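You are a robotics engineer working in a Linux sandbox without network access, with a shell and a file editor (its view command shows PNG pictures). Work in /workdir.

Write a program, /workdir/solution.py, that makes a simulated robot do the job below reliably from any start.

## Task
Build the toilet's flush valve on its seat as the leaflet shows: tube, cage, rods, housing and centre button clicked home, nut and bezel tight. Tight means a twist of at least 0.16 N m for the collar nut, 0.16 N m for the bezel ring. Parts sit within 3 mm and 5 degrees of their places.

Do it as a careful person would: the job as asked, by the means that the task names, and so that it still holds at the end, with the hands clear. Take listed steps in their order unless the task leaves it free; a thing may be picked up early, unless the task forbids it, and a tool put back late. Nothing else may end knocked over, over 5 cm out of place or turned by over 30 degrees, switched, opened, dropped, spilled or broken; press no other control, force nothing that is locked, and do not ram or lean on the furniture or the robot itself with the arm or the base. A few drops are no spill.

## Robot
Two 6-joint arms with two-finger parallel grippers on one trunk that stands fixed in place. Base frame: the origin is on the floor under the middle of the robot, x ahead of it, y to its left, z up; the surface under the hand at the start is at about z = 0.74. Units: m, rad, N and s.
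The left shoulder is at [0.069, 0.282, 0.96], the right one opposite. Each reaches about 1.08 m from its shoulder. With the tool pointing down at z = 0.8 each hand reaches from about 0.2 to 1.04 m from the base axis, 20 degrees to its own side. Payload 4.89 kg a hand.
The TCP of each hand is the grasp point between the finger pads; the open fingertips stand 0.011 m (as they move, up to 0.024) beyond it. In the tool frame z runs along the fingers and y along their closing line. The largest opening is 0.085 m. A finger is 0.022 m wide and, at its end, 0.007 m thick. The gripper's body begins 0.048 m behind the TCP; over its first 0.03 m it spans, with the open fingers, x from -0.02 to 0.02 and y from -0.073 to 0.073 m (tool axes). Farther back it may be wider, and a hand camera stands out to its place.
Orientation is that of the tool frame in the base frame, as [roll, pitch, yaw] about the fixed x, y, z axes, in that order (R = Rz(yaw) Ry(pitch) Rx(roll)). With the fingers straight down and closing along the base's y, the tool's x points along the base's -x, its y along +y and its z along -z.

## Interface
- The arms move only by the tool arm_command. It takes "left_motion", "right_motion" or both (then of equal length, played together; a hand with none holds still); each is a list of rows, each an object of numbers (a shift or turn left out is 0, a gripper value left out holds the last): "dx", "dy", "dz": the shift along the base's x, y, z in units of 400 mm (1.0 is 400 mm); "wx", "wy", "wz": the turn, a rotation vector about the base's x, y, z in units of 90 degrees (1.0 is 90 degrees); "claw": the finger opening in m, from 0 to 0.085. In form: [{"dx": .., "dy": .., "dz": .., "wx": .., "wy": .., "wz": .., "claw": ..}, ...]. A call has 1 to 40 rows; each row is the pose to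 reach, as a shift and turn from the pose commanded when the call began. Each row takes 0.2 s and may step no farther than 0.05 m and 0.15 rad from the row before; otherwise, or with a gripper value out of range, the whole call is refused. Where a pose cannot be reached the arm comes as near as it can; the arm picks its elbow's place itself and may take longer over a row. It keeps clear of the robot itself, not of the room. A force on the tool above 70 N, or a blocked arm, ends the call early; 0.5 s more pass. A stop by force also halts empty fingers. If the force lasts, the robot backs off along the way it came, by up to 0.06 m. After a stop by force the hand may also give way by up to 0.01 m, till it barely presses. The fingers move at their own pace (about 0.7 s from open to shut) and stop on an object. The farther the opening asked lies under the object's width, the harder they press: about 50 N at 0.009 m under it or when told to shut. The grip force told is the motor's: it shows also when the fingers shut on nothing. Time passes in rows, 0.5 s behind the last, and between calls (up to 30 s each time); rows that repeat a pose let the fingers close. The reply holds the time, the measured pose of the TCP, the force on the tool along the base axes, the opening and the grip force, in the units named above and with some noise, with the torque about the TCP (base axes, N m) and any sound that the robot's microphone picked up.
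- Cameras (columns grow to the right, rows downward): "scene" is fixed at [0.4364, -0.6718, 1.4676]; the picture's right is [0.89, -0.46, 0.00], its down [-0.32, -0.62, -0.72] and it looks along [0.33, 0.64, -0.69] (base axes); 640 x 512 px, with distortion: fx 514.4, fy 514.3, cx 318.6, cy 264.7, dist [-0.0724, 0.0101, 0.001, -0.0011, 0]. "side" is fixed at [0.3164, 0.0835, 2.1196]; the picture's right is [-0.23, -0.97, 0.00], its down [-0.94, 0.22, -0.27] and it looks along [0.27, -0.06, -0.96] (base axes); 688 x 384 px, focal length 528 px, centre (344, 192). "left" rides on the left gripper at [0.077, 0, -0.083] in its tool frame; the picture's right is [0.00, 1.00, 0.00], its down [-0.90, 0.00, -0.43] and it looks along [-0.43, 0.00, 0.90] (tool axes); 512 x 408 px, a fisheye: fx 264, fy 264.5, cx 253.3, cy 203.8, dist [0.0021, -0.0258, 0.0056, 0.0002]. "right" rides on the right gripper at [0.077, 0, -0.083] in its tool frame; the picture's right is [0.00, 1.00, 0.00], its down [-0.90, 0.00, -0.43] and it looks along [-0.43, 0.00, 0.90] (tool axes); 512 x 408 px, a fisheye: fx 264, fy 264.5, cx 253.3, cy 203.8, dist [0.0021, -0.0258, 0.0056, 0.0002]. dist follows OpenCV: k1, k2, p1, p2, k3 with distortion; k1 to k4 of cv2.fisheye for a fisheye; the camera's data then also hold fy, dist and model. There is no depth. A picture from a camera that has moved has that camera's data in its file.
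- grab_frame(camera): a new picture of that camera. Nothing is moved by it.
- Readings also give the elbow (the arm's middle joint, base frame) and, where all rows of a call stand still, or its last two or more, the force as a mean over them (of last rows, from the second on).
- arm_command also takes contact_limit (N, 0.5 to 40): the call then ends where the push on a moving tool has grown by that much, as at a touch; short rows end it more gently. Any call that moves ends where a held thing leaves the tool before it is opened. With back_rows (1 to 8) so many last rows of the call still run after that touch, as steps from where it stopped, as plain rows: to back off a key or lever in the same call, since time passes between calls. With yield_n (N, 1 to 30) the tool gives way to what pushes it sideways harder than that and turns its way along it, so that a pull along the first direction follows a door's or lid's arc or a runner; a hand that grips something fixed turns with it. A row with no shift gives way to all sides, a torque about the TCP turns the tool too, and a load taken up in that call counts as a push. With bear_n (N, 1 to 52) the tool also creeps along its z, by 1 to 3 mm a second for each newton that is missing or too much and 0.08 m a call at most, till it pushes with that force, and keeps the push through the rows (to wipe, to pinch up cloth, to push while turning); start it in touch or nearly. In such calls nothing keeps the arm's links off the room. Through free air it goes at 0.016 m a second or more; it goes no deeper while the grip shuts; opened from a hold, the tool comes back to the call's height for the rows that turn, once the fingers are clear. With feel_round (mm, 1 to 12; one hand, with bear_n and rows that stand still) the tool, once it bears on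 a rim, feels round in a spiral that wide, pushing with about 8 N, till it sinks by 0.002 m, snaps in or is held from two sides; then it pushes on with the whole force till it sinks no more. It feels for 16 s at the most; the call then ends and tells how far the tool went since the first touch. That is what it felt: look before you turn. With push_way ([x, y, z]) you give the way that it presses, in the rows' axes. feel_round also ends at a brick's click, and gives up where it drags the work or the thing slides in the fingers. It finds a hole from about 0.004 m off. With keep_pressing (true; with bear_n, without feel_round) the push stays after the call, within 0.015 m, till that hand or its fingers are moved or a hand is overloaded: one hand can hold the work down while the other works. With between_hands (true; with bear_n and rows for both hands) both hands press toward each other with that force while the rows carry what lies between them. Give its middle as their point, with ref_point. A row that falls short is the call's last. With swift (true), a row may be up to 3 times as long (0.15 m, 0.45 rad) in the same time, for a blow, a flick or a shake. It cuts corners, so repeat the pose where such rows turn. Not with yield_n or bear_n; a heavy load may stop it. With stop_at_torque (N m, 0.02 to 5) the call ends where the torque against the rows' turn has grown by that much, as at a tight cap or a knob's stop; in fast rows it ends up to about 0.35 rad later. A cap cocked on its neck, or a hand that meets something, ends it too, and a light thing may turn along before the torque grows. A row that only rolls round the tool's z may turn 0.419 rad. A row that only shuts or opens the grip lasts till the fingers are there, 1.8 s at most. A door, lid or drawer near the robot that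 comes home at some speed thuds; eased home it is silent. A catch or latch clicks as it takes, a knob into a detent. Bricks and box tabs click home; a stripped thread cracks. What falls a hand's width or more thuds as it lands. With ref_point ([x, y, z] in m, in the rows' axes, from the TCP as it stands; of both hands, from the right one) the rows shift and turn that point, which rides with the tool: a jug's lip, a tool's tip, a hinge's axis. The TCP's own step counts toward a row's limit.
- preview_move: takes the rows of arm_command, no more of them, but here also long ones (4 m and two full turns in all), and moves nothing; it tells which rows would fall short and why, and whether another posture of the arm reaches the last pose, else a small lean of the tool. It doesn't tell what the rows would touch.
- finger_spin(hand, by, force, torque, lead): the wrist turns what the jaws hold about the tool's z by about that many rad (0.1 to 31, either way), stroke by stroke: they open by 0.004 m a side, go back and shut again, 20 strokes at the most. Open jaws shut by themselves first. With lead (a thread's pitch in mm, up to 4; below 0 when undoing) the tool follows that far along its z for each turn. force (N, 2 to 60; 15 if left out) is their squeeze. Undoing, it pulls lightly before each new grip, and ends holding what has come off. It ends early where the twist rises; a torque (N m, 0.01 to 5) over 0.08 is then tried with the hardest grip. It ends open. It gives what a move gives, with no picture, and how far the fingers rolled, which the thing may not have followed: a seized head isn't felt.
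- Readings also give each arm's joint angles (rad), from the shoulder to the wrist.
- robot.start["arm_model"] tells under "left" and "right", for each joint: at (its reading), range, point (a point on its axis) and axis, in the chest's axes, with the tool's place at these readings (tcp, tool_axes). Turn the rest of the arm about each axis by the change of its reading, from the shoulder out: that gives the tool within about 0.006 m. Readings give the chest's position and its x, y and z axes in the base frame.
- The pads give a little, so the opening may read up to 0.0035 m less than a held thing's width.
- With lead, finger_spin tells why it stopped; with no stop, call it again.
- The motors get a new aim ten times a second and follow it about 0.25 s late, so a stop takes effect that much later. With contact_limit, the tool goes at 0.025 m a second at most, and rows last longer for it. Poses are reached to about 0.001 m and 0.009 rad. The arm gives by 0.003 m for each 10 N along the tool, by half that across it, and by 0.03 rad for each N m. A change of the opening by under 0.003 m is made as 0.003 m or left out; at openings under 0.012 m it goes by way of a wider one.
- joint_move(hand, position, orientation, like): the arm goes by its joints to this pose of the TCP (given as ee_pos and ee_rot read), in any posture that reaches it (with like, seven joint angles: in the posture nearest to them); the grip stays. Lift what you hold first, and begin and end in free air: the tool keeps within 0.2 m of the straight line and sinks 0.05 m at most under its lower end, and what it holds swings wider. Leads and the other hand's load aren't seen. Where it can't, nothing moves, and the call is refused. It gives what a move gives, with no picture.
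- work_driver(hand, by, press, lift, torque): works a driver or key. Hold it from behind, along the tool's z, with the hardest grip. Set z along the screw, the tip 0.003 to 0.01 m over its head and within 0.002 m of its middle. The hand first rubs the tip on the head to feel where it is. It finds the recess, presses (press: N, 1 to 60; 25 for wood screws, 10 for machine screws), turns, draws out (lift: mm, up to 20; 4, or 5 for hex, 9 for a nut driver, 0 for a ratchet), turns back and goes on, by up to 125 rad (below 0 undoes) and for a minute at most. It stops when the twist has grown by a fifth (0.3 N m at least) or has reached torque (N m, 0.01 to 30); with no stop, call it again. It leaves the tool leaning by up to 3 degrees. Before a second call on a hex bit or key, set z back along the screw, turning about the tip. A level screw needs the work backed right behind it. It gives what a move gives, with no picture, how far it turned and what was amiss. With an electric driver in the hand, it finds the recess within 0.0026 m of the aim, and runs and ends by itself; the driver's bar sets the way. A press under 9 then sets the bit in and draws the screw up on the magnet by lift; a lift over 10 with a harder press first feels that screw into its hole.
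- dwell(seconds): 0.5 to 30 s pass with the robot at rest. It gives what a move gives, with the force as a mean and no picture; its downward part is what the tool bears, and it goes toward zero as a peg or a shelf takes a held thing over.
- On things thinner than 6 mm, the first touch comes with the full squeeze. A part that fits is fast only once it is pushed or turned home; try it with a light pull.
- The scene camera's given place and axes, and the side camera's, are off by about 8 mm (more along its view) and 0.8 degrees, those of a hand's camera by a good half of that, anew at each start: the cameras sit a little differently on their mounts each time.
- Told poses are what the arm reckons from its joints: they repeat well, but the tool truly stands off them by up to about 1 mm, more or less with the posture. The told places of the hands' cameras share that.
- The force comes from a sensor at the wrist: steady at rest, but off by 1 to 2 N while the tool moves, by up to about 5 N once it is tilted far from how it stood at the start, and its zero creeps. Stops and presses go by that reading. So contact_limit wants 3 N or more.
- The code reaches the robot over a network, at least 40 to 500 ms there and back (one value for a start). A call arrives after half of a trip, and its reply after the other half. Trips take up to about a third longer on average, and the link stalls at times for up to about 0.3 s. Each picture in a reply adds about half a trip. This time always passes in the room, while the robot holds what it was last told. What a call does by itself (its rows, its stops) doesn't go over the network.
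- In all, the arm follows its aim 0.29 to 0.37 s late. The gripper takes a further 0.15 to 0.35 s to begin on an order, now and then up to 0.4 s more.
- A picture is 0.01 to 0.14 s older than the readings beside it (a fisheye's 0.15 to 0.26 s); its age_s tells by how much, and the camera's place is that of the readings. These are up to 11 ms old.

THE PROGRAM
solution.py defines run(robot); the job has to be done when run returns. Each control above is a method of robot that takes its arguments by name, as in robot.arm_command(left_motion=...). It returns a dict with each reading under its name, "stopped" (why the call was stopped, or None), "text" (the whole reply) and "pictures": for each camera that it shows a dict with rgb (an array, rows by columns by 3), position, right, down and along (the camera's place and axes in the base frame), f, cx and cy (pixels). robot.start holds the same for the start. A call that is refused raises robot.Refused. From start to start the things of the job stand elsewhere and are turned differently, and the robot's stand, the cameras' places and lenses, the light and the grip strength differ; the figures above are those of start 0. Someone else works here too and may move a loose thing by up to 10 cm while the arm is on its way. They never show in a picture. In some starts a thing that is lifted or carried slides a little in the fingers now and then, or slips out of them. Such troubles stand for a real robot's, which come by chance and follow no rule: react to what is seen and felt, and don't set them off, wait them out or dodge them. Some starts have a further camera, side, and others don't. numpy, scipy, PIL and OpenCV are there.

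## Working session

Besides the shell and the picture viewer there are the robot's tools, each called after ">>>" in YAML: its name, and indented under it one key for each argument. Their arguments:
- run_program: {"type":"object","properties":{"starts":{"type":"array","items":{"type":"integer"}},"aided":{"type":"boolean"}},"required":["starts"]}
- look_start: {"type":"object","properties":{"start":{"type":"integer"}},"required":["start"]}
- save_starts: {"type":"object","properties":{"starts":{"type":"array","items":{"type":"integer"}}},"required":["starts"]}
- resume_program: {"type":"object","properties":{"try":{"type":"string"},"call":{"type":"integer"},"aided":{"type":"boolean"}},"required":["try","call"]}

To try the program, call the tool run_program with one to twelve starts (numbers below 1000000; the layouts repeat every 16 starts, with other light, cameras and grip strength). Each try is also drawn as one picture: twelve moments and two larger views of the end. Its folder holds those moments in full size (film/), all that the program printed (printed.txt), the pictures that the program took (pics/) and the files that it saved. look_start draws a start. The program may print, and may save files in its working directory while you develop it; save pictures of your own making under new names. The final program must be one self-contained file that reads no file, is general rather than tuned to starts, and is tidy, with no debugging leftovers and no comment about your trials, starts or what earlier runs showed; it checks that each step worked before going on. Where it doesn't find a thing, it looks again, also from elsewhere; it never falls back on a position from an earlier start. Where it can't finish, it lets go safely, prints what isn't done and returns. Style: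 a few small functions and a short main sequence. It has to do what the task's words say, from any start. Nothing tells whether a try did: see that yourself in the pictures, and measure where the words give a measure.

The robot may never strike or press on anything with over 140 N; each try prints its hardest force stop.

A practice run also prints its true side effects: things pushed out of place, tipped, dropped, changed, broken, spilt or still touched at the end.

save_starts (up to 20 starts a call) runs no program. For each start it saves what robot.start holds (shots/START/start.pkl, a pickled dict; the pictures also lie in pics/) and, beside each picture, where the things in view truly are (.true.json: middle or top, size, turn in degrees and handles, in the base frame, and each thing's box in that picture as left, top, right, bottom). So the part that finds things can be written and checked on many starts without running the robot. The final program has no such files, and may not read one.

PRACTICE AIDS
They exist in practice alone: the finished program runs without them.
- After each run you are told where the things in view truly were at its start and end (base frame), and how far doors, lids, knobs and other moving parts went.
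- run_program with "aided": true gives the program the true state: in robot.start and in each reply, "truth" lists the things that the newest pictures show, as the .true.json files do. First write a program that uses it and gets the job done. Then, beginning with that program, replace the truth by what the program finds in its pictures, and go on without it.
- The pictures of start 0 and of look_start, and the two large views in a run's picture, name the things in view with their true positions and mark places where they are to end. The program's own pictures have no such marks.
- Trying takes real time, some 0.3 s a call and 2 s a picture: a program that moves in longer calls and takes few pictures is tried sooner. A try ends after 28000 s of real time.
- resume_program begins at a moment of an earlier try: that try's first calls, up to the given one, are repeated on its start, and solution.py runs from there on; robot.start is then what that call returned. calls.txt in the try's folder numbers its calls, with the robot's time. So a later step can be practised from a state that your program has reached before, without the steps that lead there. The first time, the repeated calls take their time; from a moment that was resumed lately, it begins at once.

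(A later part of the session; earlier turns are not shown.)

```bash
cd /workdir && cat src/05_parts.py && cat build.sh && cat tmp/devhead.py tmp/dropbuild.py tmp/none.py
```

```text
# ---------------------------------------------------------------- the leaflet

@dataclass(frozen=True)
class Part:
    name: str
    mate: str               # what it goes into or over; empty while it is only moved on the table
    foot: float             # height of its foot over the table once it is home
    width: float            # where it is gripped
    floor: float            # the fingertips stay this far over its foot
    joint: str = "rests"    # or "clicks" or "screws"
    x: float = 0            # its place toward the green dot
    leans: tuple = (0, -0.2, 0.2, -0.4)     # of the hand against its axis, the best first
    turns: tuple = ()       # of the hand about its axis, where it is not round
    slides: tuple = (0,)    # how far it may be left to slide down
    depth: float = 99       # the fingertips go no farther beyond its axis
    base: tuple = (0,) * 6  # shift and turn of the frame in which the grip is laid out

    @property
    def shape(self):
        return SHAPES[self.name]

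    @property
    def way(self):
        """How far it travels once its foot has come to the top of its mate."""
        if not self.mate:
            return 0
        return sum(part.foot for part in PARTS if part.name == self.mate) + SHAPES[self.mate].height - self.foot


PARTS = (
    Part("seal disc", "seat", 44, 36.2, 11.5),
    Part("overflow tube", "seal disc", 54, 27.6, 135, "clicks"),
    Part("ring float", "overflow tube", 68, 55.8, 4, leans=(1.0, 0.68), slides=(0, 26)),
    Part("valve cage", "overflow tube", 43, 41, 73, "clicks", leans=(0.62, 0.7, -0.62),
         turns=tuple(grid((0, np.pi), np.linspace(-0.9, 0.9, 9)).sum(1))),
    Part("first rod", "valve cage", 117.5, 11.8, 49, "clicks", ROD_X),
    Part("second rod", "valve cage", 117.5, 11.8, 49, "clicks", -ROD_X),
    Part("slider weight", "second rod", 127, 28.6, 9, x=-ROD_X),
    Part("stop collar", "first rod", 127, 21.8, 5, x=ROD_X),
    Part("small float", "first rod", 143, 28.6, 14, x=ROD_X),
    Part("top bridge", "overflow tube", 186, 42, 2, turns=(0, np.pi)),
    Part("collar nut", "overflow tube", 196, 40.4, 5.5, "screws"),
    Part("button housing", "overflow tube", 210, 51, 15, "clicks"),
    Part("ring button", "button housing", 226, 38.2, 17.5),
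    Part("centre button", "ring button", 226, 20, 29.5, "clicks"),
    Part("bezel ring", "ring button", 231.5, 57.5, 3, "screws"),
)
PART = {part.name: part for part in PARTS}
IN_HOLDER = {"overflow tube": 42, "second rod": -6, "first rod": -48}
SLIM = (*IN_HOLDER, "centre button")     # these can go straight home from lying on their side
TWO_ENDED = ("seat", "holder", "valve cage", "top bridge")
COLOURS = {"seal disc": (2, -1, -1), "ring float": (1, 0, -1), "slider weight": (-1, 0, 1), "stop collar": (2, 1, -3),
           "small float": (-1, 2, -1), "top bridge": (-2, 1, 1), "holder": (1, 0, -1)}
PRESSED = {"overflow tube": (168, 16), "valve cage": (71, 50), "first rod": (82.6, 0), "second rod": (82.6, 0),
           "button housing": (32, 41), "centre button": (38, 0)}    # the face that the fingertips push on, and their opening
#!/bin/bash
cd /workdir; cat src/*.py tmp/devhead.py $1 > solution.py; python -c "import solution"


# ---- development only
import pickle, os, json, time
np.set_printoptions(suppress=True, precision=2, linewidth=200)
DEV = dict(fails=0, n=0, calls=0, verbose=False, robot=None)
import builtins
def log(*a):
    with open('log.txt', 'a') as f: builtins.print(f"[{DEV['calls']}]", *a, file=f)
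def print(*a, **k):
    log('PRINT', *a); builtins.print(*a, **k)
def say(*a):
    log(*[np.round(x, 2) if isinstance(x, (np.ndarray, float, np.floating)) else x for x in a])
def summary(): pass
def note(kind, name, view, items, others=(), **info):
    DEV['n'] += 1
    if 'tilt' in info: info['tilt'] = np.round(1000 * info['tilt'])
    log(f"#{DEV['n']} {kind} {name}", *[f"{k}={np.round(v, 2)}" for k, v in info.items()])
    os.makedirs('notes', exist_ok=True)
    names = {id(s): n for n, s in SHAPES.items()}
    pickle.dump(dict(kind=kind, name=name, lens=view.lens, side=view.hand.side, mount=view.hand.mount, fingers=view.fingers.boxes,
                     items=[((s.rings, s.boxes, s.marks), f) for s, f in items], others=[((s.rings, s.boxes, s.marks), f) for s, f in others], info=info),
                open(f"notes/{DEV['n']:03d}.pkl", 'wb'))
class Spy:
    def __init__(self, robot): self._r = robot; self.start = robot.start; self.Refused = robot.Refused
    def __getattr__(self, name):
        def call(**kw):
            DEV['calls'] += 1
            r = getattr(self._r, name)(**kw)
            opts = {k: v for k, v in kw.items() if not k.endswith('_motion')}
            with open('replies.txt', 'a') as f: f.write(f"=== {DEV['calls']} {name} {opts}\n{r['text']}\n")
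            DEV['last'] = r
            for l in re.findall('heard.*|.*left the tool.*|.*force on the tool (?!changed).*|.*blocked.*|.*short.*', r['text']): log('  >>', l[:150])
            return r
        return call
def checkpoint(bench, tag, **extra):
    pickle.dump(dict(at=bench.at, built=bench.built, mounts=[h.mount for h in bench.hands], clicks=[h.clicks for h in bench.hands], places=getattr(bench, 'places', None), calls=DEV['calls'], extra=extra), open(f'state_{DEV["calls"]}.pkl', 'wb'))
    log('CHECKPOINT', tag)
def restore(robot, path):
    st = pickle.load(open(path, 'rb'))
    run_dir = os.path.dirname(path); start = int(run_dir.split('start')[-1]) % 16
    if 'arm_model' not in robot.start or 'left_ee_pos' not in robot.start:
        first = pickle.load(open(f'/workdir/shots/{start}/start.pkl', 'rb'))
        robot.start = {**first, **robot.dwell(seconds=0.5)}
    bench = Bench(robot); bench.at, bench.built = st['at'], st['built']
    for h, m in zip(bench.hands, st['mounts']): h.mount = m
    for h, c in zip(bench.hands, st.get('clicks', (0, 0))): h.clicks = c
    bench.places = st.get('places')
    DEV['calls'] += st['calls']
    return bench, st['extra']
def brief(hand):
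    r = hand.reply; lines = [l for l in r['text'].split('\n') if not re.match(r'(left|right)[_ ]|chest|clock', l)]
    say(hand.pose[:3, 3], 'F', hand.force, 'gap', hand.gap, r[hand.side + '_grip_force'], ' | '.join(lines)[:500])
def truths(robot, *names):
    seen = {}
    for cam in ('scene', 'side', 'left', 'right'):
        try: r = robot.grab_frame(camera=cam)
        except robot.Refused: continue
        t = r.get('truth'); t = t.get('things', t) if isinstance(t, dict) else t
        for x in t or []: seen[x['name']] = x
        if all(n in seen for n in names): break
    say(" ; ".join(f"{n[:4]} {seen[n]['centre'][2]} {seen[n]['yaw']}" for n in names if n in seen))
def dump(tag, bench, views):
    pickle.dump(dict(at=bench.at, built=bench.built, mounts={h.side: h.mount for h in bench.hands}, views=[(v.hand.side, v.lens) for v in views]), open(f'{tag}_{DEV["calls"]}.pkl', 'wb'))
def dev_drop(hand, frames):
    share = hand.load and DEV.get('drop', {}).pop(hand.load.name, None)
    if share:
        k = max(int(share * len(frames)), 1); name = hand.load.name
        log('DROP', name, 'at', np.round((frames[k - 1] @ hand.held)[:3, 3]))
        hand.load = None
        hand.send(frames[:k + 4], hand.gap + 9, max(k - 2, 0))
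        raise Failed(f"the {name} was dropped on purpose")

_run = run
def run(robot):
    start = int(os.getcwd().split('start')[-1]); rng = np.random.default_rng(start)
    DEV['drop'] = {p.name: rng.uniform(0.08, 0.97) for p in PARTS[start % 3::3] if p.name != 'valve cage'}; DEV['most'] = 14
    _run(robot)
```

```bash
cd /workdir && cat src/10_vision.py src/15_survey.py
```

```text
# ---------------------------------------------------------------- pictures

def edge_field(image):
    """Per pixel: the edge's strength, from 0 to 1, at twice the angle of its normal."""
    image = cv2.GaussianBlur(image, (0, 0), 0.7)
    dx, dy = (cv2.Sobel(image, -1, i, 1 - i) / 8 for i in (1, 0))
    xx, yy, xy = (dx * dx).sum(2), (dy * dy).sum(2), (dx * dy).sum(2)
    grain = np.median((xx + yy)[::4, ::4][image[::4, ::4].sum(2) > 0])
    return (xx - yy + 2j * xy) / (xx + yy + 5 * grain + 10)


class View:
    """One picture of a hand's fisheye camera."""

    def __init__(self, hand, picture):
        self.hand, self.lens = hand, picture
        self.rgb = picture["rgb"].astype(np.float32)
        self.smooth = cv2.GaussianBlur(self.rgb, (0, 0), 0.6)
        self.told = twist(np.r_[1000 * np.array(picture["position"]), 0, 0, 0])
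        self.told[:3, :3] = Rotation.from_matrix(np.array([picture[k] for k in ("right", "down", "along")]).T).as_matrix()
        self.tool = self.told @ inv(CAMERA)
        self.fingers = gripper(round(hand.gap))

    @property
    def camera(self):
        return self.told @ self.hand.mount

    @cached_property
    def field(self):
        return edge_field(self.rgb)

    def pixels(self, points, camera=None):
        x, y, z = np.moveaxis(apply(inv(self.camera if camera is None else camera), points), -1, 0)
        off = np.hypot(x, y) + 1e-9
        angle = np.arctan2(off, z)
        scale = angle * np.polyval([*self.lens["dist"][::-1], 1], np.minimum(angle, 1.4) ** 2) / off
        return np.stack([self.lens["cx"] + self.lens["f"] * scale * x, self.lens["cy"] + self.lens["fy"] * scale * y], -1)

    def framed(self, pixels):
        off = pixels - (self.lens["cx"], self.lens["cy"])
        return (abs(off) < np.array(self.rgb.shape[1::-1]) / 2 - 8).all(-1) & (norm(off, axis=-1) < 262)

    def sees(self, points, others=()):
        """Which points are in the picture, hidden neither by the hand nor by the others: (shape, pose) pairs."""
        seen = self.framed(self.pixels(points))
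        for shape, frame, skin in [(self.fingers, self.tool, -1)] + [(*other, 0.15) for other in others]:
            local = apply(inv(frame), np.vstack([points, self.camera[:3, 3]]))
            seen &= ~shape.hides(local[:-1], local[-1], skin)
        return seen

    def outline(self, shape, frame, others=()):
        edges = shape.outline((inv(frame) @ self.camera)[:3, 3])
        return edges[self.sees(apply(frame, edges[:, :3]), others)]

    def trace(self, edges, frames):
        """Pixels and unit normals of the edges of a thing at one pose or a stack of poses."""
        at = self.pixels(apply(frames, edges[:, :3]))
        along = self.pixels(apply(frames, edges[:, :3] + 0.1 * edges[:, 3:])) - at
        return at, along[..., ::-1] * (1, -1) / (norm(along, axis=-1, keepdims=True) + 1e-9)

    def match(self, edges, frames):
        """How well each edge lies on an edge of the picture, at each pose: 1 at best, about 0 by chance."""
        at, normal = self.trace(edges, frames)
        column, row = np.moveaxis(np.rint(at).astype(int).clip(0, np.array(self.rgb.shape[1::-1]) - 1), -1, 0)
        return (self.field[row, column] * (normal @ (1, -1j)) ** 2).real

    def sample(self, pixels):
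        pixels = pixels.astype(np.float32)
        return cv2.remap(self.smooth, pixels[..., 0], pixels[..., 1], cv2.INTER_CUBIC)

    def nearest_edges(self, at, normal, reach):
        """Along each normal, the offset of the best edge within reach pixels, and a weight for it."""
        steps = np.arange(-reach - 1, reach + 1.01, 0.25)
        line = at[:, None] + steps[:, None] * normal[:, None]
        profile = sum(self.sample(line + side * normal[:, None, ::-1] * (1, -1)) for side in (-1, 0, 1)) / 3
        slope, steps = norm(profile[:, 6:] - profile[:, :-6], axis=2), steps[3:-3]
        before, here, after = slope[:, :-2], slope[:, 1:-1], slope[:, 2:]
        peaks = here * (here >= before) * (here >= after) * np.exp(-(steps[1:-1] / reach) ** 2)
        best = np.arange(len(at)), peaks.argmax(1)
        bend = np.minimum(before[best] - 2 * here[best] + after[best], -1e-3)
        offset = steps[1:-1][best[1]] + np.clip((before[best] - after[best]) / bend, -1, 1) / 8
        return np.c_[offset, peaks[best] ** 2 / (peaks[best] ** 2 + 12 ** 2)]

    def colour(self, points):
        return np.median(self.sample(self.pixels(points)[None])[0], axis=0)


def refine(views, shape, start, slack, pivot=None, others=()):
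    """Fits a pose to the nearest edges; slack is how far it is likely to be off along and about the axes of pivot."""
    pivot = start if pivot is None else pivot
    axes = np.diag(slack)[np.flatnonzero(slack)]
    x = np.zeros(len(axes))

    def placed(x):
        return pivot @ twist(x @ axes) @ inv(pivot) @ start

    for reach in (3, 2, 1.5, 1.5):
        rows = [np.zeros((0, len(x) + 2))]
        for view in views:
            edges = view.outline(shape, placed(x), others)
            if len(edges):
                at, normal = view.trace(edges, placed(x))
                nudged = view.pixels(apply(placed(x + 0.01 * np.eye(len(x))), edges[:, :3]))
                rows.append(np.c_[((nudged - at) * normal).sum(-1).T / 0.01, view.nearest_edges(at, normal, reach)])
        rows = np.vstack(rows)
        slopes, offsets, weights, step = rows[:, :-2], rows[:, -2], rows[:, -1], 0 * x
        for _ in range(6):
            trust = weights / (1 + ((offsets - slopes @ step) / (reach / 3)) ** 2)
            step = np.linalg.solve(slopes.T * trust @ slopes + np.eye(len(x)), slopes.T @ (trust * offsets) - x)
        x = x + step
    return placed(x)


def quality(views, shape, frame, others=()):
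    """The share of the outline that lies right on edges of the pictures."""
    hits = [np.zeros(5)]
    for view in views:
        edges = view.outline(shape, frame, others)
        if len(edges):
            offsets = view.nearest_edges(*view.trace(edges, frame), 1.5)[:, 0]
            hits.append(view.match(edges, frame) * np.exp(-(offsets / 0.9) ** 2))
    return np.concatenate(hits).mean()


def search(view, shape, start, ranges, pivot=None, others=()):
    """The best pose on a grid; ranges holds (half width, step) for axes 0 to 5 of pivot."""
    pivot = start if pivot is None else pivot
    edges = view.outline(shape, start, others)
    if len(edges) < 15:
        return start
    axes = [np.arange(-round(half / step), round(half / step) + 1) * step
            for half, step in (ranges.get(axis, (0, 1)) for axis in range(6))]
    frames = pivot @ twist(grid(*axes)) @ inv(pivot) @ start
    edges = edges[::1 + len(edges) // 200]
    scores = np.concatenate([view.match(edges, frames[i:i + 1000]).mean(1) for i in range(0, len(frames), 1000)])
    return frames[scores.argmax()]



def calibrate(views, seat):
    """Finds how the camera sits on its mount from several views of the seat; returns the seat's pose."""
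    views = [view for view in views if view.sees(apply(seat, SEAT.creases[:, :3])).mean() > 0.85]
    fits = [refine([view], SEAT, search(view, SEAT, seat, {0: (18, 1.2), 1: (18, 1.2), 5: (0.06, 0.015)}),
                   (3, 3, 6, 0.015, 0.015, 0.015)) for view in views]
    points = SEAT.creases[::8, :3]
    seen = [(view, points[shown], view.pixels(apply(fit, points[shown])))
            for view, fit in zip(views, fits) for shown in [view.sees(apply(fit, points))]]
    slack = np.array([3, 3, 6, 0.008, 0.008, 0.008, 10, 10, 0.3, 0, 0, 0.1])

    def misfit(x):
        mount, frame = twist((x * slack)[:6]), seat @ twist((x * slack)[6:])
        return np.concatenate([(view.pixels(apply(frame, own), view.told @ mount) - at).ravel() for view, own, at in seen] + [x / 2])

    solution = least_squares(misfit, np.zeros(12), loss="soft_l1", f_scale=0.5)
    views[0].hand.mount = twist((solution.x * slack)[:6])
    return seat @ twist((solution.x * slack)[6:])

# ---------------------------------------------------------------- the table from above

class Survey:
    """Pictures laid together into plans of the table, one for each height."""
    STEP = 1.5

    def __init__(self, views, screens=()):
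        self.views, self.screens, self.layers = views, screens, {}
        eyes = np.array([view.camera[:2, 3] for view in views])
        self.X, self.Y = (np.arange(low, high, self.STEP) for low, high in zip(eyes.min(0) - (130, 220), eyes.max(0) + (260, 220)))

    def around(self, frame):
        """The same pictures, with plans only of the surroundings of a thing."""
        cut = Survey(self.views, self.screens)
        cut.X, cut.Y = (at + np.arange(-130, 130, self.STEP) for at in frame[:2, 3])
        return cut

    def layer(self, height):
        """Edge field and colour at a height over the table."""
        if height not in self.layers:
            size = len(self.X), len(self.Y)
            field, colour, total = np.zeros(size, np.complex64), np.zeros((*size, 3), np.float32), np.zeros(size, np.float32)
            for view in self.views:
                eye = view.camera[:3, 3]
                reach = 0.85 * (eye[2] - TABLE - height)
                window = tuple(slice(*np.searchsorted(axis, (at - reach, at + reach))) for axis, at in zip((self.X, self.Y), eye))
                xs, ys = self.X[window[0]], self.Y[window[1]]
                if min(len(xs), len(ys)) < 16:
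                    continue
                points = grid(xs, ys, [TABLE + height]).reshape(len(xs), len(ys), 3)
                at = view.pixels(points).astype(np.float32)
                plan = cv2.remap(view.rgb, at[..., 0], at[..., 1], cv2.INTER_LINEAR)
                coarse = points[::6, ::6]
                seen = view.sees(coarse.reshape(-1, 3), self.screens).reshape(coarse.shape[:2]).astype(np.float32)
                weight = cv2.resize(cv2.erode(seen, np.ones((3, 3))), plan.shape[1::-1])
                weight *= np.clip(1.6 - 1.6 * norm(points[..., :2] - eye[:2], axis=-1) / reach, 0, 1)
                field[window] += weight * edge_field(plan)
                colour[window] += weight[..., None] * plan
                total[window] += weight
            self.layers[height] = field / (total + 0.1), (colour / (total[..., None] + 1e-6)).astype(np.uint8)
        return self.layers[height]

    def scores(self, edges, frame):
        """The match of the edges, turned and raised by frame, at every place of the table."""
        edges = np.c_[apply(frame, edges[:, :3]), edges[:, 3:] @ frame[:3, :3].T]
        out = np.zeros((len(self.X), len(self.Y)), np.float32)
        heights = 2 * np.rint(edges[:, 2] / 2).astype(int)
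        for height in set(heights):
            own = edges[heights == height]
            cells = np.rint(own[:, :2] / self.STEP).astype(int)
            half = abs(cells).max()
            kernel = np.zeros((2 * half + 1,) * 2, np.complex64)
            np.add.at(kernel, tuple((cells + half).T), (own[:, 3:5] @ (-1, 1j)) ** 2)
            field = self.layer(height)[0]
            out += cv2.filter2D(field.real, -1, kernel.real) + cv2.filter2D(field.imag, -1, kernel.imag)
        return out / len(edges)

    def candidates(self, shape, rest, yaws, others):
        """The poses, clear of the others, at which a shape that rests in this way matches best."""
        edges = shape.outline(inv(rest)[:3] @ (0, 0, 300, 1))
        scores = np.array([self.scores(edges, pose(yaw=yaw) @ rest) for yaw in yaws])
        best, found = scores.max(0), []
        for _ in range(40):
            i, j = np.unravel_index(best.argmax(), best.shape)
            cv2.circle(best, (int(j), int(i)), 8, -1, -1)
            frame = pose(self.X[i], self.Y[j], TABLE, yaws[scores[:, i, j].argmax()]) @ rest
            if not misplaced(shape, frame, others):
                found.append(frame)
            if len(found) == 5:
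                break
        return found

    def leaflet(self, seat):
        """The pose of the leaflet, from its lower edge, which runs across the table behind the seat."""
        edges = np.vstack([segment((0, y, 1), (0, y + 60, 1)) for y in range(-210, 210, 60)])
        yaws = np.arange(-0.2, 0.21, 0.01)
        scores = np.array([self.scores(edges, pose(yaw=yaw)) for yaw in yaws])
        scores[:, abs(self.X - seat[0, 3] - 270) > 90] = 0
        k, i, j = np.unravel_index(scores.argmax(), scores.shape)
        return pose(self.X[i] - 3, self.Y[j], TABLE, yaws[k], 0.52)

    def nearest(self, frame):
        return sorted(self.views, key=lambda view: norm((view.camera - frame)[:2, 3] + (50, 0)))[:3]

    def sightings(self, name, rest, others=()):
        """Where a thing that rests in this way may be, clear of the others, as (quality, pose)."""
        shape, found = SHAPES[name], []
        yaws = np.arange(0, np.pi, 0.1) if name in TWO_ENDED else [0]
        if abs(rest[2, 2]) < 0.5:
            yaws = np.arange(0, np.pi * min(len(shape.rings), 2), min(6 / shape.height, 0.1))
        for frame in self.candidates(shape, rest, yaws, others):
            views = self.nearest(frame)
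            frame = refine(views, shape, frame, (2, 2, 0, 0, 0, 0.05 * (len(yaws) > 1)), level(frame), others)
            if coloured(views, name, frame):
                found.append((quality(views, shape, frame, others), frame))
        return found


def coloured(views, name, frame):
    """Whether the thing at this pose has the hue that goes with its name."""
    if name not in COLOURS:
        return True
    hue = np.array(COLOURS[name]) / norm(COLOURS[name])
    shape, hits = SHAPES[name], []
    for view in views:
        edges = view.outline(shape, frame)
        if len(edges):
            at, normal = view.trace(edges, frame)
            colours = view.sample(np.stack([at - 1.5 * normal, at + 1.5 * normal]))
            tints = colours - colours.mean(-1, keepdims=True)
            hits.append(np.mean(tints @ hue > np.maximum(0.75 * norm(tints, axis=-1), 22)))
    return max(hits, default=0) > 0.3


def top_mark(views, name, frame, others=()):
    """Above 0 where the tube's red band or the button's green end is seen at the top of this pose, below 0 where at its foot."""
    vote = 0
    for view, (sign, way) in itertools.product(views, ((1, frame), (-1, reversed_(SHAPES[name], frame)))):
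        eye = (inv(way) @ view.camera)[:3, 3]
        if name == "centre button":
            facing, points, hue = (eye[2] - 38) / norm(eye - (0, 0, 38)), circle(38, 2.5)[:, :3], (-0.5, 1, -0.5)
        elif name == "overflow tube":
            band = pose(yaw=heading(eye))
            facing, points, hue = norm(eye[:2]) / norm(eye - (0, 0, 160)), apply(band, grid([13.8], (-2, 2), (160, 161))), (1, -0.5, -0.5)
        else:
            return 0
        if facing > 0.25 and view.sees(apply(way, points), others).all():
            colour = view.colour(apply(way, points))
            vote += sign * facing * (colour @ hue / (colour.mean() + 10) - 0.2 * facing)
    return vote
```

```bash
cd /workdir && cat src/20_hand.py src/30_bench.py
```

```text
# ---------------------------------------------------------------- arms

def line(start, goal, step=40, long_way=False):
    """Tool poses from start to goal that speed up and slow down gently, at most step apart.

    The long way turns the other way round the upright.
    """
    swing = wrap(heading(goal[:, 1]) - heading(start[:, 1]))
    swing -= long_way * np.copysign(2 * np.pi, swing)
    tilt, shift = turn_vector(pose(yaw=-swing) @ goal @ inv(start)), (goal - start)[:3, 3]
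    count = int(1.5 * max(norm(shift) / step, (abs(swing) + norm(tilt)) / 0.14)) + 2
    share = np.arange(1, count + 1)[:, None] / count
    share = share ** 2 * (3 - 2 * share)
    frames = twist(share * (0, 0, 0, 0, 0, swing)) @ twist(share * np.r_[0, 0, 0, tilt]) @ start
    frames[:, :3, 3] = start[:3, 3] + share * shift
    return list(frames)


def unleaned(tool):
    return tool_pose(*tool[:3, 3], heading(tool[:, 1]) - np.pi / 2)


def near(a, b, shift, turn):
    return norm((a - b)[:3, 3]) < shift and norm(turn_vector(a @ inv(b))) < turn


class Hand:
    def __init__(self, robot, side):
        self.robot, self.side = robot, side
        self.sign = 1 if side == "left" else -1
        self.base = 1000 * np.add(robot.start["chest position"], robot.start["arm_model"][side]["point"][0])
        self.rest = tool_pose(450, self.sign * 500, TABLE + 340)
        self.mount = np.eye(4)
        self.load, self.held = None, None   # the part it holds, and that part's pose in the tool frame
        self.source = None                  # where that part was taken from
        self.shunned = []                   # poses of its plans that came to nothing
        self.clicks = 0                     # clicks heard to take in its calls, less those heard to come undone
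        self.read(robot.start)

    def read(self, reply):
        self.reply = reply
        self.pose = twist(np.r_[1000 * np.array(reply[self.side + "_ee_pos"]),
                                Rotation.from_euler("xyz", reply[self.side + "_ee_rot"]).as_rotvec()])
        self.force = np.array(reply[self.side + "_force"])
        self.gap = 1000 * reply[self.side + "_finger_gap"]
        sounds = "".join(re.findall(r"heard:.*", reply.get("text", "")))
        self.clicks += sounds.count("snap") - sounds.count("pop")
        if self.load and (self.gap < self.load.width - 4 or "left the tool" in reply["text"]):
            lost, self.load = self.load, None
            raise Failed(f"the {lost.name} slipped out of the fingers")

    def command(self, control, **arguments):
        try:
            self.read(getattr(self.robot, control)(**arguments))
        except self.robot.Refused as refusal:
            raise Failed(f"the {self.side} arm refused a move: {refusal}") from refusal

    def wrist(self, tools):
        """For tool poses: the wrist's centre, the axis of its middle joint (not of unit length) and the forearm's end."""
        centre = tools[..., :3, 3] - 242 * tools[..., :3, 2]
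        x, y, _ = np.moveaxis(centre - self.base, -1, 0)
        pan = np.arctan2(y, x) + self.sign * np.arcsin(133 / np.maximum(np.hypot(x, y), 133))
        across = np.stack([-np.sin(pan), np.cos(pan), 0 * pan], -1)
        axis = np.cross(tools[..., :3, 2], across)
        return centre, axis, centre - 100 * axis / norm(axis, axis=-1, keepdims=True) + self.sign * 127 * across

    def bones(self, tool):
        """Points along the middle of the wrist and the forearm."""
        centre, axis, end = self.wrist(tool)
        way = end - self.base
        out, rise = norm(way), np.array([0, 0, 1]) - way * way[2] / (way @ way)
        along = (out ** 2 + 425 ** 2 - 392 ** 2) / (2 * out)
        elbow = self.base + way * along / out + rise / norm(rise) * np.sqrt(max(425 ** 2 - along ** 2, 0))
        joints = centre, centre - 100 * axis / norm(axis), end, elbow
        return np.vstack([np.linspace(a, b, 8) for a, b in zip(joints, joints[1:])])

    def roll(self, tools):
        """How far the tool can turn about its z before its last joint is in the middle of its range."""
        return np.arctan2(*(-(self.wrist(tools)[1] * tools[..., :3, i]).sum(-1) for i in (1, 0)))

    def reaches(self, tools, margin=1):
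        """Whether the arm can go through these poses in turn, within its limits and with the hand clear of the forearm."""
        tools = np.array(tools)
        centre, axis, end = self.wrist(tools)
        stretch = norm(end - self.base, axis=1)
        folded = ((end - centre) * tools[:, :3, 2]).sum(1) / 127
        return bool(stretch.max() < 809 - 4 * margin and stretch.min() > 190 and centre[:, 0].min() > 215 + 15 * margin
                    and norm(axis, axis=1).min() > 0.35 + 0.1 * margin and folded.max() < 0.82 - 0.03 * margin
                    and norm(tools[:, :3] @ (101, 0, -118, 1) - end, axis=1).min() > 52 + 5 * margin
                    and abs(np.unwrap(self.roll(tools))).max() < 3.04 - 0.1 * margin)

    def arm_room(self, tool, solids):
        """The least distance from the wrist and the forearm to the solids and the table."""
        bones = self.bones(tool)
        return min([bones[:, 2].min() - TABLE - 45] + [shape.distance(apply(inv(frame), bones), 70) - 58 for shape, frame in solids])

    def drawn_in(self, tools):
        """The poses, with those beyond the arm's length drawn in toward the shoulder."""
        tools = np.array(tools)
        for _ in range(5):
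            way = self.wrist(tools)[2] - self.base
            excess = np.maximum(norm(way, axis=1) - 803, 0)
            tools[:, :2, 3] -= way[:, :2] * (excess / norm(way[:, :2], axis=1))[:, None]
        return list(tools)

    def route(self, start, goal, ceiling, solids, load, margin=1):
        """Poses up from start, across above the ceiling and down to goal; None if there is no such way.

        load holds points of what is carried, in the tool frame.
        """
        hull = np.vstack([whole_hand(40).hull, *load])

        def cleared(frame, height):
            return raised(frame, max(height - apply(frame, hull)[:, 2].min(), 0))

        for upright, height, long_way in itertools.product((False, True), ceiling + np.array([0, 80, 160]), (False, True)):
            high = cleared(start, height), cleared(goal, height)
            across = line(*high, 35, long_way)
            if upright:
                first, last = map(unleaned, high)
                across = line(high[0], first) + line(first, last, 35, long_way) + line(last, high[1])
            across = [cleared(frame, height) for frame in across]
            frames = self.drawn_in(line(start, high[0]) + across + line(high[1], goal))
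            if self.reaches(frames[2:], margin) and all(self.arm_room(frame, solids) > 0 for frame in self.drawn_in(across[::3])):
                return frames

    def send(self, frames, gap=None, wait=0, **options):
        """Runs the tool through the poses, the fingers going to gap after wait of them; tells whether it got to the last."""
        start = self.pose
        for first in range(0, len(frames), 40):
            rows = []
            for index, frame in enumerate(frames[first:first + 40], first):
                shift, turn = (frame - start)[:3, 3] / 400, turn_vector(frame @ inv(start)) / (np.pi / 2)
                rows.append(dict(zip(("dx", "dy", "dz", "wx", "wy", "wz"), map(float, (*shift, *turn)))))
                if gap is not None and index >= wait:
                    rows[-1]["claw"] = float(np.clip(gap, 0, 85)) / 1000
            self.command("arm_command", **{self.side + "_motion": rows}, **options)
            if self.reply["stopped"]:
                return False
            start = frame
        return True

    def move(self, goal, gap=None, step=40, **options):
        return self.send(line(self.pose, goal, step) + [goal] * 2, gap, **options)

    def creep(self, goal, step=4, limit=6):
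        """Goes slowly to goal and stops at a touch; tells whether it got there."""
        return self.move(goal, step=step, contact_limit=limit) or near(self.pose, goal, 2, 0.03)

    def press(self, force):
        """Pushes down until the force is reached; the arm gives by up to half a mm for each N."""
        self.creep(raised(self.pose, -force / 2 - 4), 1.8, force)

    def bear(self, frames, force, **options):
        """Runs through the poses while it bears down; this leaves the arm's aim some mm below the tool."""
        return self.send(frames, bear_n=force, push_way=[0, 0, -1], **options)

    def swing_to_rest(self):
        above = raised(self.rest, 60)
        self.move(raised(self.pose, max((above - self.pose)[2, 3], 0)))
        self.command("joint_move", hand=self.side, position=(above[:3, 3] / 1000).tolist(),
                     orientation=Rotation.from_matrix(above[:3, :3]).as_euler("xyz").tolist(),
                     like=list(map(float, self.robot.start[self.side + "_joint angles"])))
        self.move(self.rest, 85)

    def grip(self, gap):
        self.send([self.pose] * 2, gap)

    def clasp(self, part):
        self.grip(part.width - 9)
        if abs(self.gap - part.width + 0.5) > 2.5:
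            self.grip(part.width + 6)
            raise Failed(f"the {part.name} was not gripped")

    def let_go(self, spare=7):
        self.load = None
        self.grip(self.gap + spare)

    def look(self):
        view = View(self, self.robot.grab_frame(camera=self.side)["pictures"][self.side])
        self.pose = view.tool
        return view


# ---------------------------------------------------------------- the bench

SURE = 0.16     # the least quality at which a thing counts as seen


def in_holder(holder, name):
    return holder @ pose(IN_HOLDER[name], 0, 6)


class Bench:
    """The two hands, and where every thing was last seen."""

    def __init__(self, robot):
        self.hands = [Hand(robot, side) for side in ("left", "right")]
        self.at, self.built = {}, []
        self.places = []    # spots on the table between those where things stood at first
        self.misses = []    # where a part was sought in vain: (name, pose)

    def solids(self, *left_out):
        return [(SHAPES[name], frame) for name, frame in self.at.items() if name not in left_out]

    def ceiling(self, *left_out):
        """The height at which a hand passes over everything but the leaflet."""
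        return 18 + max([TABLE + 180 * (len(self.at) < 3)]
                        + [apply(frame, shape.hull)[:, 2].max() for shape, frame in self.solids("leaflet", *left_out)])

    def home(self, part):
        return self.at["seat"] @ pose(part.x, 0, part.foot)

    def unclicked(self):
        """How many of the built parts' clicks have not been heard to take."""
        return sum(name in PRESSED for name in self.built) - sum(hand.clicks for hand in self.hands)

    def find(self, survey, names):
        """Notes those of the named things that the survey shows resting as they came, the surest first."""
        standing = [name for name in names if name in IN_HOLDER]
        found = []
        for name in set(names) - set(standing) - set(self.at):
            rest = lying(SHAPES[name]) if name == "centre button" else pose()
            for fit, frame in survey.sightings(name, rest, self.solids()):
                if name == "holder" and standing:
                    for way in (frame, frame @ pose(yaw=np.pi)):
                        fits = [quality(survey.views, SHAPES[own], in_holder(way, own)) for own in standing]
                        found.append((min(fit, 2 * np.mean(fits)), name, way))
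                else:
                    found.append((fit, name, frame))
        for fit, name, frame in sorted(found, key=lambda entry: -entry[0]):
            if fit > SURE and name not in self.at and not misplaced(SHAPES[name], frame, self.solids()):
                self.put(survey.views, name, frame)
                if name == "holder":
                    self.at.update({own: in_holder(frame, own) for own in standing})

    def find_stray(self, survey, part):
        """Notes where the survey shows a part that may have fallen: any way up onto something flat, or onto its mate."""
        name, shape, others = part.name, part.shape, self.solids()
        rests = [pose(), lying(shape), reversed_(shape, pose())][:1 + min(len(shape.rings), 2)]
        floors = [(survey, 0)] + [(survey.around(self.at[own]), SHAPES[own].boxes[0][5]) for own in ("seat", "holder") if own in self.at]
        found = [sighting for (plan, height), rest in itertools.product(floors, rests)
                 for sighting in plan.sightings(name, raised(rest, height), others)]
        guesses = [raised(self.home(part), height) for height in np.arange(0, part.way + 1, 1.5)]
        if name in IN_HOLDER and "holder" in self.at:
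            guesses += [in_holder(self.at["holder"] @ pose(yaw=yaw), name) for yaw in (0, np.pi)]
        found += [(1.3 * quality(survey.nearest(frame), shape, frame, others), frame) for frame in guesses]
        found = [(fit * 0.6 ** sum(own == name and near(miss, frame, 15, np.pi) for own, miss in self.misses), frame)
                 for fit, frame in found if fit > SURE]
        say("stray", name, [(round(float(fit), 2), round(frame[2, 2]), np.round(frame[:3, 3])) for fit, frame in sorted(found, key=lambda entry: -entry[0])[:4]])
        if found:
            self.put(survey.views, name, max(found, key=lambda entry: entry[0])[1])

    def put(self, views, name, frame):
        """Notes a thing's pose, with its marked end the way round that the pictures show."""
        self.at[name] = reversed_(SHAPES[name], frame) if top_mark(views, name, frame, self.solids(name)) < 0 else frame

    def free_places(self, name):
        """The spots with the most room for setting a part down."""
        taken = np.vstack([apply(frame, shape.hull)[:, :2] for shape, frame in self.solids(name)])
        places = np.array(self.places)
        worth = np.minimum(norm(places[:, None] - taken, axis=-1).min(1), 130) - abs(places[:, 0] - 620) / 10
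        best = []
        for place in places[np.argsort(-worth)]:
            if all(norm(place - other) > 80 for other in best):
                best.append(place)
        return best[:4]

    def travel(self, hand, goal, gap=None):
        """Takes a hand up, over everything and down to goal, with the other hand out of the way."""
        for other in self.hands:
            if other is not hand:
                self.park(other)
        self.over(hand, goal, gap)

    def park(self, hand, extra=0):
        """Takes an empty hand to its rest, by its joints where no straight way leads there."""
        if not near(hand.pose, hand.rest, 15, 0.1):
            try:
                self.over(hand, hand.rest, 85, extra)
            except Failed:
                hand.swing_to_rest()

    def over(self, hand, goal, gap=None, extra=0):
        ceiling = self.ceiling() + extra
        load = [apply(hand.held, hand.load.shape.hull)] if hand.load else []
        for _ in range(2):
            frames = hand.route(hand.pose, goal, ceiling, self.solids(), load, 0)
            if frames is None:
                break
            clear = 1 + np.argmax([frame[2, 3] > ceiling + 20 for frame in frames])
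            dev_drop(hand, frames)
            if hand.send(frames + [goal] * 2, gap, clear) and near(hand.pose, goal, 15, 0.1):
                return
            if re.search("force|blocked", str(hand.reply["stopped"])):
                break
        raise Failed(f"the {hand.side} hand did not get where it had to")

    def view_from(self, hand, x, y, z, yaw=0):
        """A picture from about this place, leaning as far as the reach needs; none if it is out of reach."""
        for lean in (0, -0.15, -0.3, -0.45):
            goal = tool_pose(x, y, z, yaw, lean)
            if hand.reaches([goal]):
                with suppress(Failed):
                    self.travel(hand, goal, 85)
                    return [hand.look()]
        return []

    def sweep(self, hand, shift=0):
        """Pictures of this hand's half of the table."""
        x, y = self.at["seat"][:2, 3] + shift
        height = max(TABLE + 260, self.ceiling() + 15)
        return [view for dx, dy in ((-80, 130), (50, 130), (190, 130), (190, 380), (50, 380), (-80, 380))
                for view in self.view_from(hand, x + dx, y + hand.sign * dy, height)]


def find_seat(bench):
    for hand, x, y in zip(bench.hands * 2, (640, 640, 520, 780), (40, -120, 160, -40)):
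        views = bench.view_from(hand, x, y, TABLE + 310)
        fit, frame = max(Survey(views).sightings("seat", pose()), key=lambda entry: entry[0], default=(0, None))
        if fit > 0.33:
            return frame
    raise Failed("the seat was not found")


def look_round(bench):
    """Finds the seat, calibrates both cameras on it and finds all the other things."""
    bench.at["seat"] = find_seat(bench)
    x, y = bench.at["seat"][:2, 3]
    close, wide = [], []
    for hand in bench.hands:
        close = [view for yaw, z in ((-1.5, 155), (0, 155), (1.5, 155), (2.2 * hand.sign, 200), (-2.7 * hand.sign, 200))
                 for view in bench.view_from(hand, x, y, TABLE + z, yaw)]
        wide += bench.sweep(hand)
        bench.at["seat"] = calibrate(close + [view for view in wide if view.hand is hand], bench.at["seat"])
    dots = [np.median([view.colour(apply(bench.at["seat"], np.array([[at, 0, 34]]))) for view in close], axis=0)
            for at in (66.4, -66.4)]
    if (dots[0] - dots[1]) @ (0, 1, -1) < 0:
        bench.at["seat"] = bench.at["seat"] @ pose(yaw=np.pi)
    survey = Survey(wide)
    bench.at["leaflet"] = survey.leaflet(bench.at["seat"])
    for _ in range(2):
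        bench.find(survey, SHAPES)
    spots = [frame[:2, 3] for name, frame in bench.at.items() if name != "leaflet"]
    bench.places = [(a + b) / 2 for a, b in itertools.combinations_with_replacement(spots, 2)]


def look_again(bench, stray, shift):
    """Finds all the loose things anew; the stray one may lie any way up."""
    views = [view for hand in bench.hands for view in bench.sweep(hand, shift)]
    dump("sweep", bench, views)
    bench.at = {name: frame for name, frame in bench.at.items() if name in ("seat", "leaflet", *bench.built)}
    survey = Survey(views, bench.solids("seat", "leaflet"))
    for _ in range(2):
        bench.find(survey, set(SHAPES) - {stray.name, *bench.built})
    bench.find_stray(survey, stray)
```

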